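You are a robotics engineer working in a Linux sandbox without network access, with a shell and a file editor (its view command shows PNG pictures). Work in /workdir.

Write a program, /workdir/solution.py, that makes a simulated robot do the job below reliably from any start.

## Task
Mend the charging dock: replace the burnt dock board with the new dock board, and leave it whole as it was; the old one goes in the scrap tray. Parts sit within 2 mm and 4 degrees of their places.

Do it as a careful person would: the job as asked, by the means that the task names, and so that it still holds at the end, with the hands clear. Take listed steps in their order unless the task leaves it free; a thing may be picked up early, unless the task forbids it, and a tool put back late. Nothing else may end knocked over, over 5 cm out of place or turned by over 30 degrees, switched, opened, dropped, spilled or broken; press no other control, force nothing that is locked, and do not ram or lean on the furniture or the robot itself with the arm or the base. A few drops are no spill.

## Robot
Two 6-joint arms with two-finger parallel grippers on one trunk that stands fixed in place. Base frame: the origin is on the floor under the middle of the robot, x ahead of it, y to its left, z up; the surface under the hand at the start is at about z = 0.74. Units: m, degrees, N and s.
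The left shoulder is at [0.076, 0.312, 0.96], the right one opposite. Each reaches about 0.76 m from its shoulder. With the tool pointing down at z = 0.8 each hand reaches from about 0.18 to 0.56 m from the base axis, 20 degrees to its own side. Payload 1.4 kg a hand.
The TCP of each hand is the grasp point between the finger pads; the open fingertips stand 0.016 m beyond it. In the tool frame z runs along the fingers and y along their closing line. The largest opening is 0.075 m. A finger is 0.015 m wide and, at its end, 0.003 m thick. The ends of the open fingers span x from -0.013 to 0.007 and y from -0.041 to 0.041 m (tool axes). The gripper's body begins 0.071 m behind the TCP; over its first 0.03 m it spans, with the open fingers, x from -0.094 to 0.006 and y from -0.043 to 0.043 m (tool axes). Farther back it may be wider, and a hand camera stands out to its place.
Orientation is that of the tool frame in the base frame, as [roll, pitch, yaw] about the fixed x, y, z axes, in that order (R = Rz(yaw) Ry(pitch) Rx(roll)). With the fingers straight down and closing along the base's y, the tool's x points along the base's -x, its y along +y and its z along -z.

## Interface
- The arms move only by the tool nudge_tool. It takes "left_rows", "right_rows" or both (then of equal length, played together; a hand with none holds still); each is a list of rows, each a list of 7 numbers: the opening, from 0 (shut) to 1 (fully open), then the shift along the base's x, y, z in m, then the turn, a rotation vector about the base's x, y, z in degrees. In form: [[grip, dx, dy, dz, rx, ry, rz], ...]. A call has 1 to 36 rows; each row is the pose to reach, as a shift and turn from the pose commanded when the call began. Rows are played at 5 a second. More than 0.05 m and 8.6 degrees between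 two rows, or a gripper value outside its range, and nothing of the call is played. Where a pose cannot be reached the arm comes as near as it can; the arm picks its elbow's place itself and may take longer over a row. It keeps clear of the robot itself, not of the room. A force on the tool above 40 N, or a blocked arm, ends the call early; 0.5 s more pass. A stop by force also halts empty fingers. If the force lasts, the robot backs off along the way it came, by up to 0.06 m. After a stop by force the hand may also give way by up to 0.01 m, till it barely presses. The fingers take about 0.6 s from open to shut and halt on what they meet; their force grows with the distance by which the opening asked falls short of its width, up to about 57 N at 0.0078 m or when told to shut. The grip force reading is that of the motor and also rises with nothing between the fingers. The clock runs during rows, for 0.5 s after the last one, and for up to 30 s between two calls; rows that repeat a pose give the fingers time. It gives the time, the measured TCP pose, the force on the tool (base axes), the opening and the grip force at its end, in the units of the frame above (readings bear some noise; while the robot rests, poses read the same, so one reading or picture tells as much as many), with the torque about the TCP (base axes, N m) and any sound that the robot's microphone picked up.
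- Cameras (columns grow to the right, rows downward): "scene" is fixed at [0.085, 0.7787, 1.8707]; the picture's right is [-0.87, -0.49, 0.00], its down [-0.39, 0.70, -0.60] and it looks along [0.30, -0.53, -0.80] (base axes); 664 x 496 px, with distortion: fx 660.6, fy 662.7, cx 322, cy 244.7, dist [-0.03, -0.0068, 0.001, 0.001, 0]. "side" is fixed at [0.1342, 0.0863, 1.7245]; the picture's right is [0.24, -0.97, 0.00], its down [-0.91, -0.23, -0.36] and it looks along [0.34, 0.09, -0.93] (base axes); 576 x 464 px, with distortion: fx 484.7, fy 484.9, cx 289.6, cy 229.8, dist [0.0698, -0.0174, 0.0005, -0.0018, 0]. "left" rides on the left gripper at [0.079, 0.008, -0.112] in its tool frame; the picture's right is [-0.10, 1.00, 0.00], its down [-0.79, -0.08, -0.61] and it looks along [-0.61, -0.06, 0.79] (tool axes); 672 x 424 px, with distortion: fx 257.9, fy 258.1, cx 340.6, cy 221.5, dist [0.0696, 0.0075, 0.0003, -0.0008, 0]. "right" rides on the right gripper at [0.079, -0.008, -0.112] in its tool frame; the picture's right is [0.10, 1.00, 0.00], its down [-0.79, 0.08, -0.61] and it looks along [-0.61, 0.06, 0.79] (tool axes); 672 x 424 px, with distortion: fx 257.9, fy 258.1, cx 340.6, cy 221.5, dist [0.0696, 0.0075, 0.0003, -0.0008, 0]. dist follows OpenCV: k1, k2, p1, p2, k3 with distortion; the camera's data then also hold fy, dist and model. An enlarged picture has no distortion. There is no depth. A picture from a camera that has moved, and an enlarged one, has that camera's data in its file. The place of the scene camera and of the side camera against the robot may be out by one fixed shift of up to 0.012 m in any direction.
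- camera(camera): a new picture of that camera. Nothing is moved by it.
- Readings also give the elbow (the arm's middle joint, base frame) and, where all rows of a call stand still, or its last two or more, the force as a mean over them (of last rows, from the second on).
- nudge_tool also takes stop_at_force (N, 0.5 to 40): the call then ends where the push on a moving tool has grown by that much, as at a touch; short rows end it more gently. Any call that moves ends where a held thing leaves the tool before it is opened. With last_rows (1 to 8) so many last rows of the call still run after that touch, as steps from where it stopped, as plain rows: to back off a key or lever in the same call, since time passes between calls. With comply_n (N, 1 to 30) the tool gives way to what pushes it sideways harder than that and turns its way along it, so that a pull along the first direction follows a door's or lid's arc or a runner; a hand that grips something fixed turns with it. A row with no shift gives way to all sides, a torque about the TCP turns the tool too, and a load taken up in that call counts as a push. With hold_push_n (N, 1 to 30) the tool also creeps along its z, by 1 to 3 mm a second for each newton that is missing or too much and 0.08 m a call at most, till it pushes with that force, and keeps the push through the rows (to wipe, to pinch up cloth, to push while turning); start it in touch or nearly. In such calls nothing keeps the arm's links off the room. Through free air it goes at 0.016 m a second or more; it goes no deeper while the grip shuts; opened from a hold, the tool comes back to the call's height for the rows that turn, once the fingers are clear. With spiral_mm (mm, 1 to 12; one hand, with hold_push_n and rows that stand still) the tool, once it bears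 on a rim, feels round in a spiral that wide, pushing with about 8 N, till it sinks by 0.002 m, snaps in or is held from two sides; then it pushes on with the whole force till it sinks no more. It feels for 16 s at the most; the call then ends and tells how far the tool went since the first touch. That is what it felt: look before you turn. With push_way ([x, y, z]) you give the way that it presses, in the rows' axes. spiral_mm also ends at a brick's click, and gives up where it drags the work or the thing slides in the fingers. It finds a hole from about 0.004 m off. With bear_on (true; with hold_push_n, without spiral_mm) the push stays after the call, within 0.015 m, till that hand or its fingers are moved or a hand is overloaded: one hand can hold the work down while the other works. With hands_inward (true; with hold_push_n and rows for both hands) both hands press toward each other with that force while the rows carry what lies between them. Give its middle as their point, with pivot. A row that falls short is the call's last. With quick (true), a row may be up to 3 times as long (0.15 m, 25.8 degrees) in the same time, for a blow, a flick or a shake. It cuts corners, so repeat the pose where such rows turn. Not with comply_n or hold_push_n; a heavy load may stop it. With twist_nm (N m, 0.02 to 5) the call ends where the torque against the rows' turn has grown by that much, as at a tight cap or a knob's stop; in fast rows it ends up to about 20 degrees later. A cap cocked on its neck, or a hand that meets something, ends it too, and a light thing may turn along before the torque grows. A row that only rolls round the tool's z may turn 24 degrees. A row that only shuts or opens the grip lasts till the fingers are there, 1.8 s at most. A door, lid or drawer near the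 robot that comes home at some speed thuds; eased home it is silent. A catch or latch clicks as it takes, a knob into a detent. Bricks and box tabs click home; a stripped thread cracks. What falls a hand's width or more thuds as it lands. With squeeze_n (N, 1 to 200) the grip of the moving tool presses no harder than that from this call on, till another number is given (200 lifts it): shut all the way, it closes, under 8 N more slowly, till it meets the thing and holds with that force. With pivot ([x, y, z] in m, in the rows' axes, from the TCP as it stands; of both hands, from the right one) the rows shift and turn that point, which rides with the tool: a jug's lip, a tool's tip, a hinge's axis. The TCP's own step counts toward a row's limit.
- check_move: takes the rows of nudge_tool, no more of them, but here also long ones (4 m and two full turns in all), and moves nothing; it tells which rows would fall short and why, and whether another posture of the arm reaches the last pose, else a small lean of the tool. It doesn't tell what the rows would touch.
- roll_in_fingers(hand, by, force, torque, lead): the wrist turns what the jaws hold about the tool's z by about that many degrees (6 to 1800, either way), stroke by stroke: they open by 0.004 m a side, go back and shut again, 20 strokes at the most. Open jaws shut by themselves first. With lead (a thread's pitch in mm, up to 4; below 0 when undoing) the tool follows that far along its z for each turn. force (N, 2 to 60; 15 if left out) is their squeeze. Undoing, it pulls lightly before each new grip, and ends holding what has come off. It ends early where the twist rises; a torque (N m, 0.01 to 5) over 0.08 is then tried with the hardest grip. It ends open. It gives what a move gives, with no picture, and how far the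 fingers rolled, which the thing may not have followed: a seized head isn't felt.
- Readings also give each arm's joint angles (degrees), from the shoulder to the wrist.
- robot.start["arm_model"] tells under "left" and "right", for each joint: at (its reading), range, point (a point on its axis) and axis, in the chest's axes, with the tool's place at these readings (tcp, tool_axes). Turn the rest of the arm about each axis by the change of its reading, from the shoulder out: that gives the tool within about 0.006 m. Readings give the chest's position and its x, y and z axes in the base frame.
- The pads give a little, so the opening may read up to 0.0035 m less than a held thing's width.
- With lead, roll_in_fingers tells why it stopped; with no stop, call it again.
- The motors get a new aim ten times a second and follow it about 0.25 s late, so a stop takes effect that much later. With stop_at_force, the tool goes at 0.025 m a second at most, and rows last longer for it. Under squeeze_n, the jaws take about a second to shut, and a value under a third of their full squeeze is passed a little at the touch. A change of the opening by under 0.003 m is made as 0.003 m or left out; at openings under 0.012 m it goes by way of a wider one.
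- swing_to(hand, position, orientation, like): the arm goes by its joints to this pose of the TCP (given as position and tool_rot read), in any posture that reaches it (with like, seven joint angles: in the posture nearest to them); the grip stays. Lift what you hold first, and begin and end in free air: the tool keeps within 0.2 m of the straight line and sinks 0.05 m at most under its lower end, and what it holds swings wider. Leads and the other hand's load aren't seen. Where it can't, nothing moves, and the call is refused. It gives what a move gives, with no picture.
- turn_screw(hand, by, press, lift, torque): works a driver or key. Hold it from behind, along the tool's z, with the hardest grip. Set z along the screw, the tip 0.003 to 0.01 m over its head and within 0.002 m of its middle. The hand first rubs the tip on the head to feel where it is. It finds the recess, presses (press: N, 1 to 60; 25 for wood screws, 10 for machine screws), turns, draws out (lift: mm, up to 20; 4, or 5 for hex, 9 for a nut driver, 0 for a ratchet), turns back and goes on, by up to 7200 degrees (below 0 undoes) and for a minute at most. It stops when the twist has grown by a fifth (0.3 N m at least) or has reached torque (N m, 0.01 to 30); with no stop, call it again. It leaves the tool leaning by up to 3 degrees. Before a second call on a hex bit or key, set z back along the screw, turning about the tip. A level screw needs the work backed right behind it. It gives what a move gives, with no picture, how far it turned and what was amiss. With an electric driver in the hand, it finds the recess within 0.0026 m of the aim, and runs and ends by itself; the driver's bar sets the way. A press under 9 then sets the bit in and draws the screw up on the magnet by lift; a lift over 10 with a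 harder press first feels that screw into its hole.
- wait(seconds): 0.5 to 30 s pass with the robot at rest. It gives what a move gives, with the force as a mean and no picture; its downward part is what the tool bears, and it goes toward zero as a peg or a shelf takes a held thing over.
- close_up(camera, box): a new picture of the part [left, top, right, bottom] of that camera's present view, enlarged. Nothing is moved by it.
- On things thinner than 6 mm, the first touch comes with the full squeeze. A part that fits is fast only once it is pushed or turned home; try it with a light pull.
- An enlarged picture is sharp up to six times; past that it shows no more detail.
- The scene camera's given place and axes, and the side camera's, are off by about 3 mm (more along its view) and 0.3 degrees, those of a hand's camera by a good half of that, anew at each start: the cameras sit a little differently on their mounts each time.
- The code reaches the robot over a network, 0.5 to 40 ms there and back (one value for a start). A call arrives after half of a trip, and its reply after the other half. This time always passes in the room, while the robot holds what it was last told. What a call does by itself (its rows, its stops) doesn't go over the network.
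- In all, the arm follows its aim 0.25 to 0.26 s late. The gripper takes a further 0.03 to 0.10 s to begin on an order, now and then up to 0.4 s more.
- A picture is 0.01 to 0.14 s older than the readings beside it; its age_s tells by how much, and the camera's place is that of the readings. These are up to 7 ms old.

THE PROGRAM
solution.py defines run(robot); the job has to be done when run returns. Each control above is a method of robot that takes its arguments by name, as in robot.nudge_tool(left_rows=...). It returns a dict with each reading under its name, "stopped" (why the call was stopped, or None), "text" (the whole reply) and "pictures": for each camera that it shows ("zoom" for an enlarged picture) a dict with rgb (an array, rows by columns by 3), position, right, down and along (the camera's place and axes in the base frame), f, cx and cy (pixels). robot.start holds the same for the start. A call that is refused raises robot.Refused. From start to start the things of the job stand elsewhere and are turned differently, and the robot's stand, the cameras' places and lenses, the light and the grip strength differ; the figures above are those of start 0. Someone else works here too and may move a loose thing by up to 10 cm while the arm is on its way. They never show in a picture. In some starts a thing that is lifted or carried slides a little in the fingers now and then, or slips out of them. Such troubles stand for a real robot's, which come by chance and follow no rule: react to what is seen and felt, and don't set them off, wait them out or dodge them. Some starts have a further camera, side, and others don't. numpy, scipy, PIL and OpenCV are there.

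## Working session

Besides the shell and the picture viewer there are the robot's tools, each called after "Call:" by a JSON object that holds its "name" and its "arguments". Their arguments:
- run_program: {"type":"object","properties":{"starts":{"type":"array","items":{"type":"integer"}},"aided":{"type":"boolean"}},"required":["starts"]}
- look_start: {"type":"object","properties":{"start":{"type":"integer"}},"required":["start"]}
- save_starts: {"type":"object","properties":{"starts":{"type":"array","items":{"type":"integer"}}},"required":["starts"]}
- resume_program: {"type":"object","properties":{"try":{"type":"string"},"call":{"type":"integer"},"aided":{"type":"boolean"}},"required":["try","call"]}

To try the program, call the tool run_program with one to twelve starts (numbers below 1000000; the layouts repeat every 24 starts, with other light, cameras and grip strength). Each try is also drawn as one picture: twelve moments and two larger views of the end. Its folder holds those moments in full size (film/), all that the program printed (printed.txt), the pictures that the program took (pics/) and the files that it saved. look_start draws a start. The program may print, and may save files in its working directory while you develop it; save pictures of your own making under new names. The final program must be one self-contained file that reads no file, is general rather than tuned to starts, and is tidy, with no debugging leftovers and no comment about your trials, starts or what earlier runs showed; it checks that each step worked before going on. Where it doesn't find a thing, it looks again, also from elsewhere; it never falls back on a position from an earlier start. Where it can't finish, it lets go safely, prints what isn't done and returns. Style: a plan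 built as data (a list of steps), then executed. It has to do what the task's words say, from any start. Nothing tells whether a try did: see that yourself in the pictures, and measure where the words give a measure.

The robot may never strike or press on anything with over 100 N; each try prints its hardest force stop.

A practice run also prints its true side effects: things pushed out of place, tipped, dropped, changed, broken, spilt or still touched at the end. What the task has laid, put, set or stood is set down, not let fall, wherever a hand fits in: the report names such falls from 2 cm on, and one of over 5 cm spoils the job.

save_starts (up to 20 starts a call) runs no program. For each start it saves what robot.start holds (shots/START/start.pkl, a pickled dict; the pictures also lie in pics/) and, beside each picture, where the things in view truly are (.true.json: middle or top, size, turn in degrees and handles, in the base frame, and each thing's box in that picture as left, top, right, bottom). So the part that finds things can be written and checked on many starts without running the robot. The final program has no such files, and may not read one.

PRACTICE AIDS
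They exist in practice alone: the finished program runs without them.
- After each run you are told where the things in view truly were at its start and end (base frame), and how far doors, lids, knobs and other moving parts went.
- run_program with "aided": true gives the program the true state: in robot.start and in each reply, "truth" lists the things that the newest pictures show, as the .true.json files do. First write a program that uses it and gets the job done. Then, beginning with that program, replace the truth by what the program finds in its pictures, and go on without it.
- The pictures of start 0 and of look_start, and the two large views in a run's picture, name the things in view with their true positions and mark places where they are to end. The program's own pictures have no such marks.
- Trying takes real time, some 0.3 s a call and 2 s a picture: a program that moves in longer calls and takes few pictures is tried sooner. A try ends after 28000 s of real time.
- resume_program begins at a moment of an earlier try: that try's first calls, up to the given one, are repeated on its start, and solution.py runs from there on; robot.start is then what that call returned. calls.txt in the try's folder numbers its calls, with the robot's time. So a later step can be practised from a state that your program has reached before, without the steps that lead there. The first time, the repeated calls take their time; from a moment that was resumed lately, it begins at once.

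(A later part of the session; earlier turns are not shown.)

View /workdir/v/a.png

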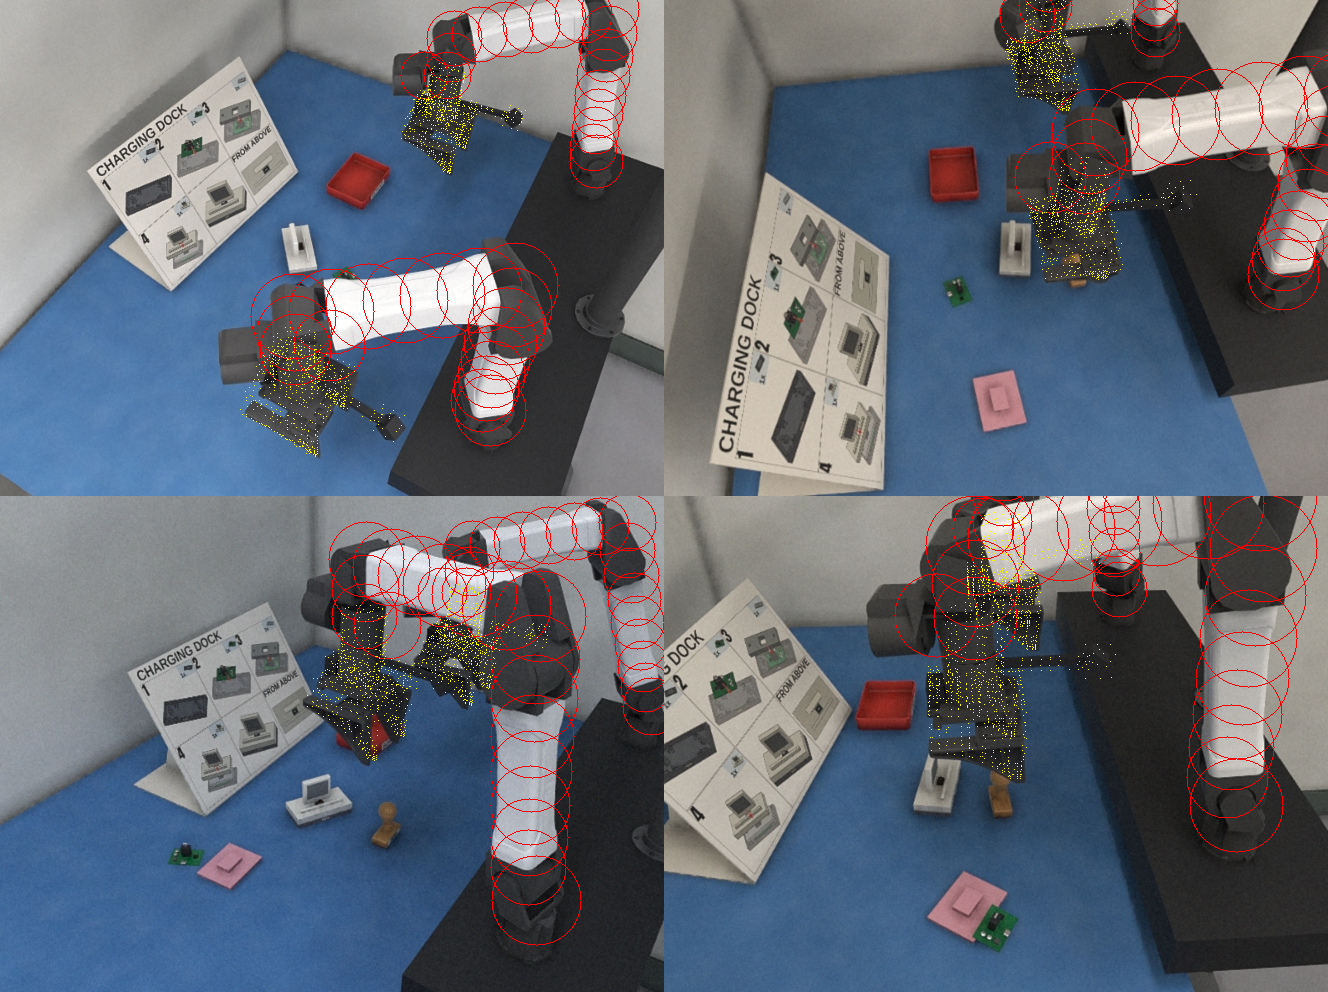

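```bash
cd /workdir && ls && ls src && cat src/p0_math.py && cat src/p2_arm.py
```

```text
arm.py
b1.py
b2.py
b3.py
b4.py
b5.py
ba.py
baseviews.pkl
boardviews.pkl
crop.py
dev.py
dockviews.pkl
exp1.py
exp2.py
exp3.py
exp4.py
exp5.py
exp6.py
exp7.py
exp8.py
exp_lib.py
exp_lib2.py
exp_lib3.py
hand0.py
kin.py
models0.py
mont.py
pics
runs
shape0.py
shots
solution.py
src
start0
t1.py
t2.py
t3.py
t4.py
t5.py
t6.py
t7.py
tab.py
twohand.pkl
v
weightviews.pkl
p0_math.py
p1_shapes.py
p2_arm.py
"""Mend the charging dock: swap its burnt board for the new one.

The dock is a stack: base, board, steel weight, push-fit cover. Every thing is found by fitting
its model to the pictures; one filter holds the things' poses together with the errors of the
arms and cameras. The job itself is the list PLAN at the end of this file.
Units are metres and radians, except in the models (mm) and where degrees are named.
"""
import itertools
import math
from collections import namedtuple
from functools import lru_cache

import cv2
import numpy as np
from scipy.spatial import ConvexHull, cKDTree
from scipy.spatial.transform import Rotation

MM = 0.001
DEG = math.pi / 180
TABLE = 0.74
HANDS = ('left', 'right')
OPEN = 0.075
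X, Y, Z = np.eye(3)
DOWN = np.diag([-1.0, 1.0, -1.0])


class Mishap(Exception):
    """Something went wrong that another attempt may put right."""


class Stuck(Exception):
    """A step cannot be done."""


# ---------------------------------------------------------------- poses (all take stacks, too)

def norm(v):
    return np.linalg.norm(v, axis=-1)


def unit(v):
    return v / np.maximum(norm(v), 1e-12)[..., None]


def turn(axis, angle):
    angle = np.asarray(angle, float)[..., None, None]
    K = np.cross(np.eye(3), np.asarray(axis, float)[..., None, :])
    return np.eye(3) + np.sin(angle) * K + (1 - np.cos(angle)) * (K @ K)


def pose(R=np.eye(3), p=(0, 0, 0)):
    p = np.asarray(p, float)
    T = np.zeros(np.broadcast_shapes(R.shape[:-2], p.shape[:-1]) + (4, 4))
    T[..., :3, :3], T[..., :3, 3], T[..., 3, 3] = R, p, 1
    return T


def shift(x=0.0, y=0.0, z=0.0):
    return pose(p=np.stack(np.broadcast_arrays(x, y, z), -1))


def flat(x, y, yaw, z=TABLE):
    return shift(x, y, z) @ pose(turn(Z, yaw))


def inv(T):
    R = np.swapaxes(T[..., :3, :3], -1, -2)
    return pose(R, -(R @ T[..., :3, 3:])[..., 0])


def apply(T, P):
    return P @ np.swapaxes(T[..., :3, :3], -1, -2) + T[..., None, :3, 3]


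def twist(x):
    return pose(turn(unit(x[..., 3:]), norm(x[..., 3:])), x[..., :3])


def rotvec(R):
    return Rotation.from_matrix(R).as_rotvec()


def between(A, B):
    """The shift and turn that lead from pose A to pose B, in A's axes."""
    T = inv(A) @ B
    return np.concatenate([T[..., :3, 3], rotvec(T[..., :3, :3])], -1)


def adjoint(T):
    R = T[:3, :3]
    return np.block([[R, np.cross(T[:3, 3], R.T).T], [np.zeros((3, 3)), R]])


def heading(T):
    return np.arctan2(T[..., 1, 0], T[..., 0, 0])


def wrap(angle, period=2 * math.pi):
    return (angle + period / 2) % period - period / 2


def spread(mm, degrees):
    """A covariance from standard deviations along and about three axes."""
    return np.diag(np.concatenate([np.ones(3) * mm * MM, np.ones(3) * degrees * DEG]) ** 2)


def thin(count, most):
    """At most so many evenly spread indices."""
    return np.linspace(0, count - 1, min(count, most)).round().astype(int)


# ---------------------------------------------------------------- arms

class Arm:
    """Kinematics of one arm, without its unused third joint."""
    STIFFNESS = np.array([80.0, 80.0, 80.0, 10.0, 10.0, 10.0])

    def __init__(self, start, hand):
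        given = start['arm_model'][hand]
        chest = pose(np.array(start['chest axes'], float).T, start['chest position'])
        used = [0, 1, 3, 4, 5, 6]
        self.at = np.radians(given['at'])[used]
        self.limits = np.radians(given['range'])[used]
        self.axes = unit(np.array(given['axis'])[used] @ chest[:3, :3].T)
        self.points = apply(chest, np.array(given['point'])[used])
        self.home = chest @ pose(Rotation.from_matrix(np.transpose(given['tool_axes'])).as_matrix(), given['tcp'])
        self.shoulder = self.points[0]
        side, bend, roll = self.axes[[1, 4, 5]]
        out = np.cross(side, Z)
        along = np.linalg.lstsq(np.stack([bend, -roll], 1), self.points[5] - self.points[4], rcond=None)[0]
        self.points[5] += along[1] * roll
        self.wrist_in_tool = apply(inv(self.home), self.points[5:])
        plane = [complex((p - self.shoulder) @ out, p[2]) for p in self.points[[1, 2, 3, 5]]]
        self.root, self.links = plane[0], np.diff(plane)
        self.heading = math.atan2(out[1], out[0])
        self.wrist_axes = np.stack([side, bend, np.cross(side, bend)], 1)

    def frames(self, q):
        """How each link has moved from the model's posture."""
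        T, out = np.eye(4), []
        for i, (axis, point) in enumerate(zip(self.axes, self.points)):
            R = turn(axis, q[..., i] - self.at[i])
            T = T @ pose(R, point - R @ point)
            out.append(T)
        return out

    def forward(self, q):
        return self.frames(q)[-1] @ self.home

    def jacobian(self, q):
        """Shift and turn of the tool for each joint's turn, in the base's axes."""
        frames = np.stack(self.frames(q), -3)
        axes = (frames[..., :3, :3] @ self.axes[..., None])[..., 0]
        points = apply(frames, self.points[:, None])[..., 0, :]
        tcp = (frames[..., -1:, :, :] @ self.home)[..., :3, 3]
        return np.swapaxes(np.concatenate([np.cross(axes, tcp - points), axes], -1), -1, -2)

    def give(self, q, force):
        """How far the joints' aim has to lead them for the tool to press with this force."""
        return np.asarray(force, float) @ self.jacobian(q)[..., :3, :] / self.STIFFNESS

    def room(self, q):
        return np.minimum(q - self.limits[:, 0], self.limits[:, 1] - q).min(-1) / DEG

    def solve(self, T):
        """Joint angles (elbow up) for poses of the tool, and how many degrees they keep from their limits."""
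        w = apply(T, self.wrist_in_tool)[..., 0, :] - self.shoulder
        swing = np.arctan2(w[..., 1], w[..., 0]) - self.heading
        R = turn(Z, -swing) @ T[..., :3, :3] @ self.home[:3, :3].T
        x, y, z = np.moveaxis(R @ self.axes[5] @ self.wrist_axes, -1, 0)
        x0, _, z0 = self.axes[5] @ self.wrist_axes
        sign = math.copysign(1, z0)
        bend = sign * (np.arcsin(np.clip(x, -1, 1)) - math.asin(x0))
        pitch = np.arctan2(-y * sign, z * sign)
        rest = np.swapaxes(turn(self.axes[1], pitch) @ turn(self.axes[4], bend), -1, -2) @ R @ self.axes[4]
        roll = np.arctan2(rest @ np.cross(self.axes[5], self.axes[4]), rest @ self.axes[4])
        span = norm(w[..., :2]) + 1j * (w[..., 2] + self.shoulder[2]) - self.root - self.links[2] * np.exp(-1j * pitch)
        upper, fore = np.abs(self.links[:2])
        cosine = (np.abs(span) ** 2 - upper ** 2 - fore ** 2) / (2 * upper * fore)
        fold = np.arccos(np.clip(cosine, -1, 1))
        rise = np.angle(span) + np.arctan2(fore * np.sin(fold), upper + fore * np.cos(fold))
        first, second = np.angle(self.links[0]) - rise, np.angle(self.links[1]) - rise + fold
        q = self.at + np.stack([swing * self.axes[0, 2], first, second - first, pitch - second, bend, roll], -1)
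        middle = self.limits.mean(1)
        q = middle + wrap(q - middle)
        return q, np.minimum(self.room(q), fold / DEG - 12)

    def balls(self, q):
        """Centres and radii of balls that hold the arm from its foot to its wrist."""
        frames = self.frames(q)
        foot, shoulder, elbow, knuckle, wrist = self.points[[0, 1, 2, 3, 5]]
        line = unit(knuckle - elbow)
        crook = elbow + 0.045 * np.cross(line, self.axes[1]) + 0.012 * line
        motor = wrist + 0.04 * np.sign(self.axes[4] @ (wrist - knuckle)) * self.axes[4]
        share = np.linspace(0, 1, 7)[:, None]
        groups = [(0, foot[None], 0.055), (1, shoulder + share * (elbow - shoulder), 0.047),
                  (2, crook + share * (knuckle - crook), 0.047), (3, np.array([(knuckle + wrist) / 2, motor, wrist]), 0.043)]
        return (np.concatenate([apply(frames[i], P) for i, P, _ in groups], -2),
                np.concatenate([np.full(len(P), radius) for _, P, radius in groups]))


def read_pose(readings, hand):
    return pose(Rotation.from_euler('xyz', readings[hand + '_tool_rot'], degrees=True).as_matrix(), readings[hand + '_position'])
```

```bash
cd /workdir && cat src/p1_shapes.py
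```

```text
# ---------------------------------------------------------------- models of the things

AROUND = unit(np.array([d for d in itertools.product((-1, 0, 1), repeat=3) if any(d)], float))

# Mean and spread of (brightness, blue over red, green) against the table's own, in log units.
MATERIALS = {
    'table': ((-0.05, 0.0, 0.0), (0.5, 0.16, 0.1)),
    'white': ((0.45, -0.62, -0.02), (0.33, 0.17, 0.08)),
    'steel': ((0.3, -0.57, -0.03), (0.4, 0.16, 0.08)),
    'grey': ((-0.2, -0.53, -0.04), (0.36, 0.15, 0.08)),
    'black': ((-0.7, -0.62, -0.03), (0.36, 0.18, 0.09)),
    'brown': ((-0.6, -0.86, 0.0), (0.4, 0.2, 0.14)),
    'green': ((-0.25, -0.4, 0.4), (0.42, 0.2, 0.2)),
    'wood': ((0.0, -1.22, 0.02), (0.42, 0.22, 0.09)),
    'red': ((-0.25, -1.55, -0.42), (0.45, 0.38, 0.16)),
    'pink': ((0.4, -0.85, -0.2), (0.4, 0.17, 0.08)),
    'paper': ((0.3, -0.71, -0.01), (0.55, 0.14, 0.08)),
}
MATERIAL = {name: i for i, name in enumerate(MATERIALS)}


def cuboid(x, y, z):
    return np.array(list(itertools.product(x, y, z)), float)


def grown(corners, margin):
    return (corners[:, None] + margin * AROUND).reshape(-1, 3)


def sparse(P, spacing):
    return P[np.sort(np.unique(np.floor(P / spacing + 0.37), axis=0, return_index=True)[1])]


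class Solid:
    """A convex body."""

    def __init__(self, corners):
        hull = ConvexHull(corners)
        self.corners, self.triangles = corners[hull.vertices], corners[hull.simplices]
        self.normals = np.unique(hull.equations[:, :3].round(5) + 0.0, axis=0)
        self.offsets = (corners @ self.normals.T).max(0)
        self.bevels = np.unique(np.vstack([self.normals, AROUND.round(5)]), axis=0)
        self.reach = (corners @ self.bevels.T).max(0)
        self.low, self.high = corners.min(0), corners.max(0)

    def distance(self, P):
        return (P @ self.bevels.T - self.reach).max(-1)

    def surface(self, spacing):
        points = [self.corners]
        for tri in self.triangles:
            n = int(norm(tri - np.roll(tri, 1, 0)).max() / spacing) + 2
            points.append(np.array([(i, j, n - i - j) for i in range(n + 1) for j in range(n + 1 - i)]) @ tri / n)
        return np.vstack(points)


class Shape:
    """A thing as solids, points on its edges and spots of colour. It is drawn up in mm."""

    def __init__(self, grain=5.0):
        self.grain = grain
        self.solids, self.edges, self.spots = [], np.zeros((0, 16)), np.zeros((0, 7))
        self.halo = self.cloud = None

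    def solid(self, corners, material=None):
        solid = Solid(np.array(corners, float) * MM)
        self.solids.append(solid)
        if material:
            P = solid.surface(0.6 * self.grain * MM)
            depth = np.sort(P @ solid.normals.T - solid.offsets)
            P = sparse(P[depth[:, -2] < -0.15 * self.grain * MM], self.grain * MM)
            normals = solid.normals[(P @ solid.normals.T - solid.offsets).argmax(1)]
            self.spots = np.vstack([self.spots, np.c_[P, normals, np.full(len(P), MATERIAL[material])]])

    def paint(self, x, y, z, material):
        low, high = np.transpose([x, y, z]) * MM
        self.spots[((self.spots[:, :3] >= low) & (self.spots[:, :3] <= high)).all(1), 6] = MATERIAL[material]

    def edge(self, a, b, faces=(Z, Z), weight=1.0, radius=0.0, crease=1.0, owner=-1):
        """An edge between two faces; `crease` is how well it shows where both faces are in view."""
        a, b = np.array(a, float), np.array(b, float)
        length, along = norm(b - a), unit(b - a)
        end = min(radius + 0.7, 0.3 * length)
        n = max(1, round((length - 2 * end) / (0.3 * self.grain)))
        P = a + (end + (np.arange(n)[:, None] + 0.5) / n * (length - 2 * end)) * along
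        rest = np.tile([*along, *faces[0], *faces[1], radius * MM, weight, crease, owner], (n, 1))
        self.edges = np.vstack([self.edges, np.c_[P * MM, rest]])

    def outline(self, corners, normal=Z, weight=1.0):
        for a, b in zip(corners, corners[1:] + corners[:1]):
            self.edge(a, b, (normal, normal), weight)

    def rectangle(self, x, y, z, weight=1.0):
        self.outline([(x[0], y[0], z), (x[1], y[0], z), (x[1], y[1], z), (x[0], y[1], z)], Z, weight)

    def label(self, x, y, z):
        self.outline([(-x, y, z[0]), (x, y, z[0]), (x, y, z[1]), (-x, y, z[1])], -Y)

    def ring(self, x, y, z, radius, weight=1.0):
        angles = np.linspace(0, 2 * math.pi, max(8, round(4 * radius)), endpoint=False)
        self.outline([(x + radius * math.cos(a), y + radius * math.sin(a), z) for a in angles], Z, weight)

    def wires(self, x, y, z, weight=1.0, radius=0.0, crease=1.0, foot=0.5, owner=-1):
        """The twelve edges of a box; those at its foot count `foot` times as much."""
        limits = np.sort(np.array([x, y, z], float))
        for (i, j, k), sj, sk in itertools.product(((0, 1, 2), (1, 0, 2), (2, 0, 1)), (0, 1), (0, 1)):
            ends = np.zeros((2, 3))
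            ends[:, i], ends[:, j], ends[:, k] = limits[i], limits[j, sj], limits[k, sk]
            faces = np.eye(3)[[j, k]] * [[2 * sj - 1], [2 * sk - 1]]
            if k == 2 and sk == 0:
                self.edge(*ends, faces, weight * foot, owner=owner)
            else:
                self.edge(*ends, faces, weight, radius, crease, owner)

    def block(self, x, y, z, material, **look):
        self.wires(x, y, z, owner=len(self.solids), **look)
        self.solid(cuboid(x, y, z), material)

    def frame(self, x, y, z, inner_x, inner_y, material):
        """The solids of a box with an opening through it from above."""
        for i in (0, 1):
            self.solid(cuboid(x, (y[i], inner_y[i]), z), material)
            self.solid(cuboid((x[i], inner_x[i]), y, z), material)

    def finish(self):
        most = max(len(s.normals) for s in self.solids)
        pad = [np.arange(most) % len(s.normals) for s in self.solids]
        self.normals = np.array([s.normals[i] for s, i in zip(self.solids, pad)])
        self.offsets = np.array([s.offsets[i] for s, i in zip(self.solids, pad)])
        corners = np.vstack([s.corners for s in self.solids])
        self.low, self.high = corners.min(0), corners.max(0)
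        self.corners = cuboid(*np.transpose([self.low, self.high]))
        gap = self.grain * MM
        self.spots = self.spots[self.distance(self.spots[:, :3] + 0.5 * MM * self.spots[:, 3:6]) > 0.2 * MM]
        self.cloud = sparse(np.vstack([corners] + [s.surface(1.5 * gap) for s in self.solids]), 1.5 * gap)
        halo = grown(sparse(np.vstack([corners] + [s.surface(gap) for s in self.solids]), gap), gap)
        halo[:, 2] = np.maximum(halo[:, 2], 0)
        self.halo = sparse(halo[self.distance(halo) > 0.85 * gap], 1.2 * gap)
        return self

    def distance(self, P, far=0.1):
        """How far the points lie from the thing; beyond `far`, from its bounding box."""
        out = norm(np.maximum(np.maximum(self.low - P, P - self.high), 0))
        near = out < far
        Q, best = P[near], np.full(near.sum(), np.inf)
        for solid in self.solids:
            best = np.minimum(best, solid.distance(Q))
        out[near] = best
        return out

    def hides(self, P, eye, owner=None, margin=-0.15 * MM):
        """Which of the lines from the points to the eye pass through the thing."""
        normals = self.normals.reshape(-1, 3).T
        layout = (len(P),) + self.offsets.shape
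        rate = ((eye - P) @ normals).reshape(layout)
        share = (self.offsets + margin - (P @ normals).reshape(layout)) / np.where(rate == 0, 1e-12, rate)
        hit = np.where(rate < 0, share, 0).max(2) < np.where(rate >= 0, share, 1).min(2)
        if owner is not None:
            hit &= np.arange(len(self.solids)) != owner[:, None]
        return hit.any(1)

    def edges_from(self, eye):
        """Points, directions and weights of the edges that show from the eye."""
        P, along, A, B = (self.edges[:, i:i + 3] for i in (0, 3, 6, 9))
        radius, weight, crease, owner = self.edges[:, 12:].T
        view = unit(eye - P)
        a, b = (A * view).sum(1), (B * view).sum(1)
        across = unit(np.cross(along, view))
        both = (a > 0) & (b > 0)
        out = np.where(both[:, None], unit(A + B), np.sign((across * (A + B)).sum(1))[:, None] * across)
        P = P + radius[:, None] * (out - A - B)
        weight = weight * np.where(both, crease, 1.0) * norm(np.cross(along, view))
        keep = (np.maximum(a, b) > 0.08) & (weight > 0.05)
        keep[keep] = ~self.hides(P[keep], eye, owner[keep])
        return P[keep], along[keep], weight[keep]

    def spots_from(self, eye, most=220):
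        """Points, materials and weights of the spots that show from the eye, and of the table round them."""
        facing = (unit(eye - self.spots[:, :3]) * self.spots[:, 3:6]).sum(1)
        spots, facing = self.spots[facing > 0.2], facing[facing > 0.2]
        pick = thin(len(spots), 2 * most)
        pick = pick[~self.hides(spots[pick, :3], eye)]
        pick = pick[thin(len(pick), most)]
        halo = self.halo[thin(len(self.halo), 3 * most)]
        halo = halo[~self.hides(2 * halo - eye, eye, margin=0.4 * self.grain * MM)]
        weights = np.r_[facing[pick] / facing[pick].sum() * 0.6, np.full(len(halo), 0.4 / max(len(halo), 1))]
        materials = np.r_[spots[pick, 6], np.full(len(halo), MATERIAL['table'])].astype(int)
        return np.vstack([spots[pick, :3], halo]), materials, weights


def base_shape():
    s = Shape()
    s.frame((-56, 56), (-29, 29), (0, 10.2), (-53.7, 53.7), (-26.7, 26.7), 'grey')
    s.solid(cuboid((-56, 56), (-29, 29), (0, 2.4)), 'grey')
    s.wires((-56, 56), (-29, 29), (0, 10.2))
    s.rectangle((-53.7, 53.7), (-26.7, 26.7), 10.2)
    s.label(7.1, -29, (2.7, 7.8))
    for a in (-1, 1):
        s.block((51.1 * a, 52.4 * a), (-18, 18), (2.4, 13.9), None, weight=0.4, foot=0)
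        s.solid(cuboid((34 * a, 42 * a), (-4, 4), (2.4, 11.4)))
        s.solid(cuboid((36.5 * a, 39.5 * a), (-1.5, 1.5), (11.4, 20.3)))
        s.ring(38 * a, 0, 11.6, 5.5, 0.7)
        s.ring(38 * a, 0, 20.3, 1.6, 0.7)
        for b in (-1, 1):
            s.block((35 * a, 45 * a), (24.1 * b, 26.3 * b), (2.4, 13.9), None, weight=0.4, foot=0)
            s.rectangle((29.4 * a, 30.3 * a), (14.4 * b, 22.3 * b), 9, 0.4)
            s.rectangle((22.4 * a, 29.4 * a), (21.4 * b, 22.3 * b), 9, 0.4)
            s.ring(23 * a, 15 * b, 4.6, 2.4, 0.7)
    return s.finish()


def board_shape(burnt):
    s = Shape(4)
    s.block((-28, 28), (-20, 20), (0, 1.6), 'green')
    if burnt:
        s.paint((-28, -2), (-14, 13), (0, 2), 'brown')
    s.block((-8, 8), (-9, 1), (1.6, 22), 'brown' if burnt else 'black', radius=0.8, crease=0.2, foot=0.7)
    s.block((-4, 4), (-5.2, -2.8), (22, 28.6), 'brown' if burnt else 'steel', radius=0.8, crease=0, foot=0, weight=0.7)
    s.block((-4.4, 4.4), (13, 20), (1.6, 4.8), 'white', radius=0.8, crease=0, foot=0.3)
    s.block((14, 21), (7, 14), (1.6, 5), 'grey', radius=0.5, crease=0)
    s.block((-21, -13), (-5, 3), (1.6, 3), 'black', crease=0, weight=0.3 if burnt else 1)
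    for y in (-9, 0):
        s.solid(cuboid((16.7, 21.3), (y - 2.3, y + 2.3), (1.6, 6.2)), 'green')
        s.paint((16, 22), (y - 3, y + 3), (6.1, 6.3), 'white')
        s.ring(19, y, 6.2, 3.1)
    return s.finish()


def weight_shape():
    s = Shape()
    s.frame((-47, 47), (-21, 21), (0, 8), (-9.6, 9.6), (-10.6, 10.6), 'steel')
    s.wires((-47, 47), (-21, 21), (0, 8), foot=0.4)
    s.rectangle((-9.6, 9.6), (-10.6, 10.6), 8)
    for x in (-38, 38):
        s.ring(x, 0, 8, 3.5, 1.5)
    return s.finish()


def cover_shape():
    s = Shape()
    s.frame((-56, 56), (-29, 29), (0, 12.4), (-9, 9), (-10, 2), 'white')
    s.wires((-56, 56), (-29, 29), (0, 12.4), foot=0.8)
    s.rectangle((-9, 9), (-10, 2), 12.4)
    s.block((-27.8, 27.8), (4.3, 14.5), (12.4, 61.7), 'white', radius=1.8, crease=0, foot=0, weight=0.7)
    s.block((-43.5, 43.5), (-16.7, -12), (12.4, 18.2), 'white', radius=0.5, crease=0, foot=0, weight=0.2)
    s.label(22, 3.7, (23.8, 56))
    s.paint((-22, 22), (3, 5), (23.8, 56), 'grey')
    return s.finish()


def tray_shape():
    s = Shape(7)
    s.frame((-65, 65), (-50, 50), (0, 28), (-62, 62), (-47, 47), 'red')
    s.solid(cuboid((-65, 65), (-50, 50), (0, 4)), 'red')
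    for a in (-1, 1):
        s.edge((-56, 50 * a, 28), (56, 50 * a, 28), (Z, a * Y), radius=1.2, crease=0.3, owner=(a + 1))
        s.edge((65 * a, -41, 28), (65 * a, 41, 28), (Z, a * X), radius=1.2, crease=0.3, owner=(a + 2))
        s.edge((-54, 49 * a, 0), (54, 49 * a, 0), (-Z, a * Y), weight=0.4, owner=(a + 1))
    return s.finish()


def rest_shape():
    s = Shape(6)
    s.block((-45, 45), (-36, 36), (0, 5.5), 'pink')
    s.block((-19, 19), (-13, 13), (5.5, 14), 'pink', weight=0.6)
    return s.finish()


def stamp_shape():
    s = Shape()
    s.block((-31, 31), (-16, 16), (0, 16), 'wood', radius=2.8, crease=0.2, foot=0.2)
    s.solid(cuboid((-7, 7), (-7, 7), (16, 50)), 'wood')
    s.solid(cuboid((-14, 14), (-14, 14), (50, 78)))
    knob = unit(AROUND[AROUND[:, 2] > -0.1])
    s.spots = np.vstack([s.spots, np.c_[(knob * 16.5 + (0, 0, 62)) * MM, knob, np.full(len(knob), MATERIAL['wood'])]])
    return s.finish()


def leaflet_shape():
    s = Shape(18)
    sheet = [(-210, -96.5, 0), (210, -96.5, 0), (210, 37.5, 265), (-210, 37.5, 265)]
    s.solid(sheet + [(x, y + 2, z) for x, y, z in sheet], 'paper')
    s.solid([(x, y, z) for x in (-205, 205) for y, z in ((-90, 0), (96, 0), (-5, 170))], 'paper')
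    s.outline(sheet, unit(np.array([0, -265, 134.0])))
    return s.finish()


# Height of each part's foot over the base's, when it is in its seat.
SEATS = {'burnt board': 4.4 * MM, 'new board': 4.4 * MM, 'weight': 11.4 * MM, 'cover': 10.2 * MM}
DRAWINGS = {'leaflet': leaflet_shape, 'tray': tray_shape, 'rest': rest_shape, 'stamp': stamp_shape,
            'base': base_shape, 'cover': cover_shape, 'weight': weight_shape,
            'new board': lambda: board_shape(False), 'burnt board': lambda: board_shape(True)}


@lru_cache(None)
def model(name, parts=()):
    """The shape of a thing with the parts that sit in it."""
    if not parts:
        return DRAWINGS[name]()
    s = Shape()
    for piece in (name,) + parts:
        shape, lift = model(piece), Z * (0 if piece == name else SEATS[piece])
        edges, spots = shape.edges.copy(), shape.spots.copy()
        edges[:, :3] += lift
        spots[:, :3] += lift
        edges[edges[:, 15] >= 0, 15] += len(s.solids)
        s.edges, s.spots = np.vstack([s.edges, edges]), np.vstack([s.spots, spots])
        s.solids += [Solid(solid.corners + lift) for solid in shape.solids]
    s.finish()
    eyes = [d for d in AROUND if d[2] > 0]
    s.edges = s.edges[np.any([~s.hides(s.edges[:, :3], eye, s.edges[:, 15]) for eye in eyes], 0)]
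    s.spots = s.spots[np.any([~s.hides(s.spots[:, :3], eye) for eye in eyes], 0)]
    return s


def fingertip_shape(opening):
    """The outline of the fingertips as the hand's camera sees them, in the tool frame."""
    s = Shape(3)
    half = opening / MM / 2
    for a in (-1, 1):
        inner, outer = a * (half + 0.2), a * (half + 3.05)
        s.edge((6.2, outer, 14.5), (6.2, a * (half + 6.55), -5), (X, X))
        s.edge((6.2, inner, 15.5), (6.2, outer, 15.5), (X, X), 3)
        s.edge((5.2, inner, 15.5), (-4.6, inner, 15.5), (X, X))
        s.edge((-4.6, inner, 15.5), (-18.3, inner, 0), (X, X))
    return s.edges[:, :3], s.edges[:, 3:6], s.edges[:, 13]


def hand_pieces(hand, opening):
    """Corners of the gripper's convex pieces in the tool frame: fingers and body, then wrist and camera."""
    profiles = [[(7, 16, 3), (-4.5, 16, 3), (-26, -7, 7), (7, -7, 7)],
                [(7, -7, 7), (-26, -7, 7), (-52, -29, 15), (-52, -62, 24), (7, -62, 27), (7, -50, 27)],
                [(-52, -29, 15), (-92, -44, 22), (-92, -62, 22), (-52, -62, 24)]]
    pieces = [[(x, a * (opening / MM / 2 + y), z) for x, z, thickness in profile for y in (0, thickness)]
              for profile in profiles for a in (-1, 1)]
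    side = 8 if hand == 'left' else -8
    pieces += [cuboid((-94, 8), (-43, 43), (-80, -62)), cuboid((-94, -73), (-15, 15), (-102, -80)),
               [(30 * math.cos(a) - 44, 30 * math.sin(a), z) for a in np.arange(10) * math.pi / 5 for z in (-170, -80)],
               cuboid((-15, 75), (side - 5, side + 5), (-122, -112)), cuboid((72, 99), (side - 11, side + 11), (-133, -105))]
    return [np.array(piece, float) * MM for piece in pieces]


@lru_cache(None)
def hand_cloud(hand, opening_mm):
    solids = [Solid(piece) for piece in hand_pieces(hand, opening_mm * MM)]
    return np.vstack([sparse(solid.surface(size * MM), size * MM) for solid, size in zip(solids, (6, 6) + (12,) * 9)])
```

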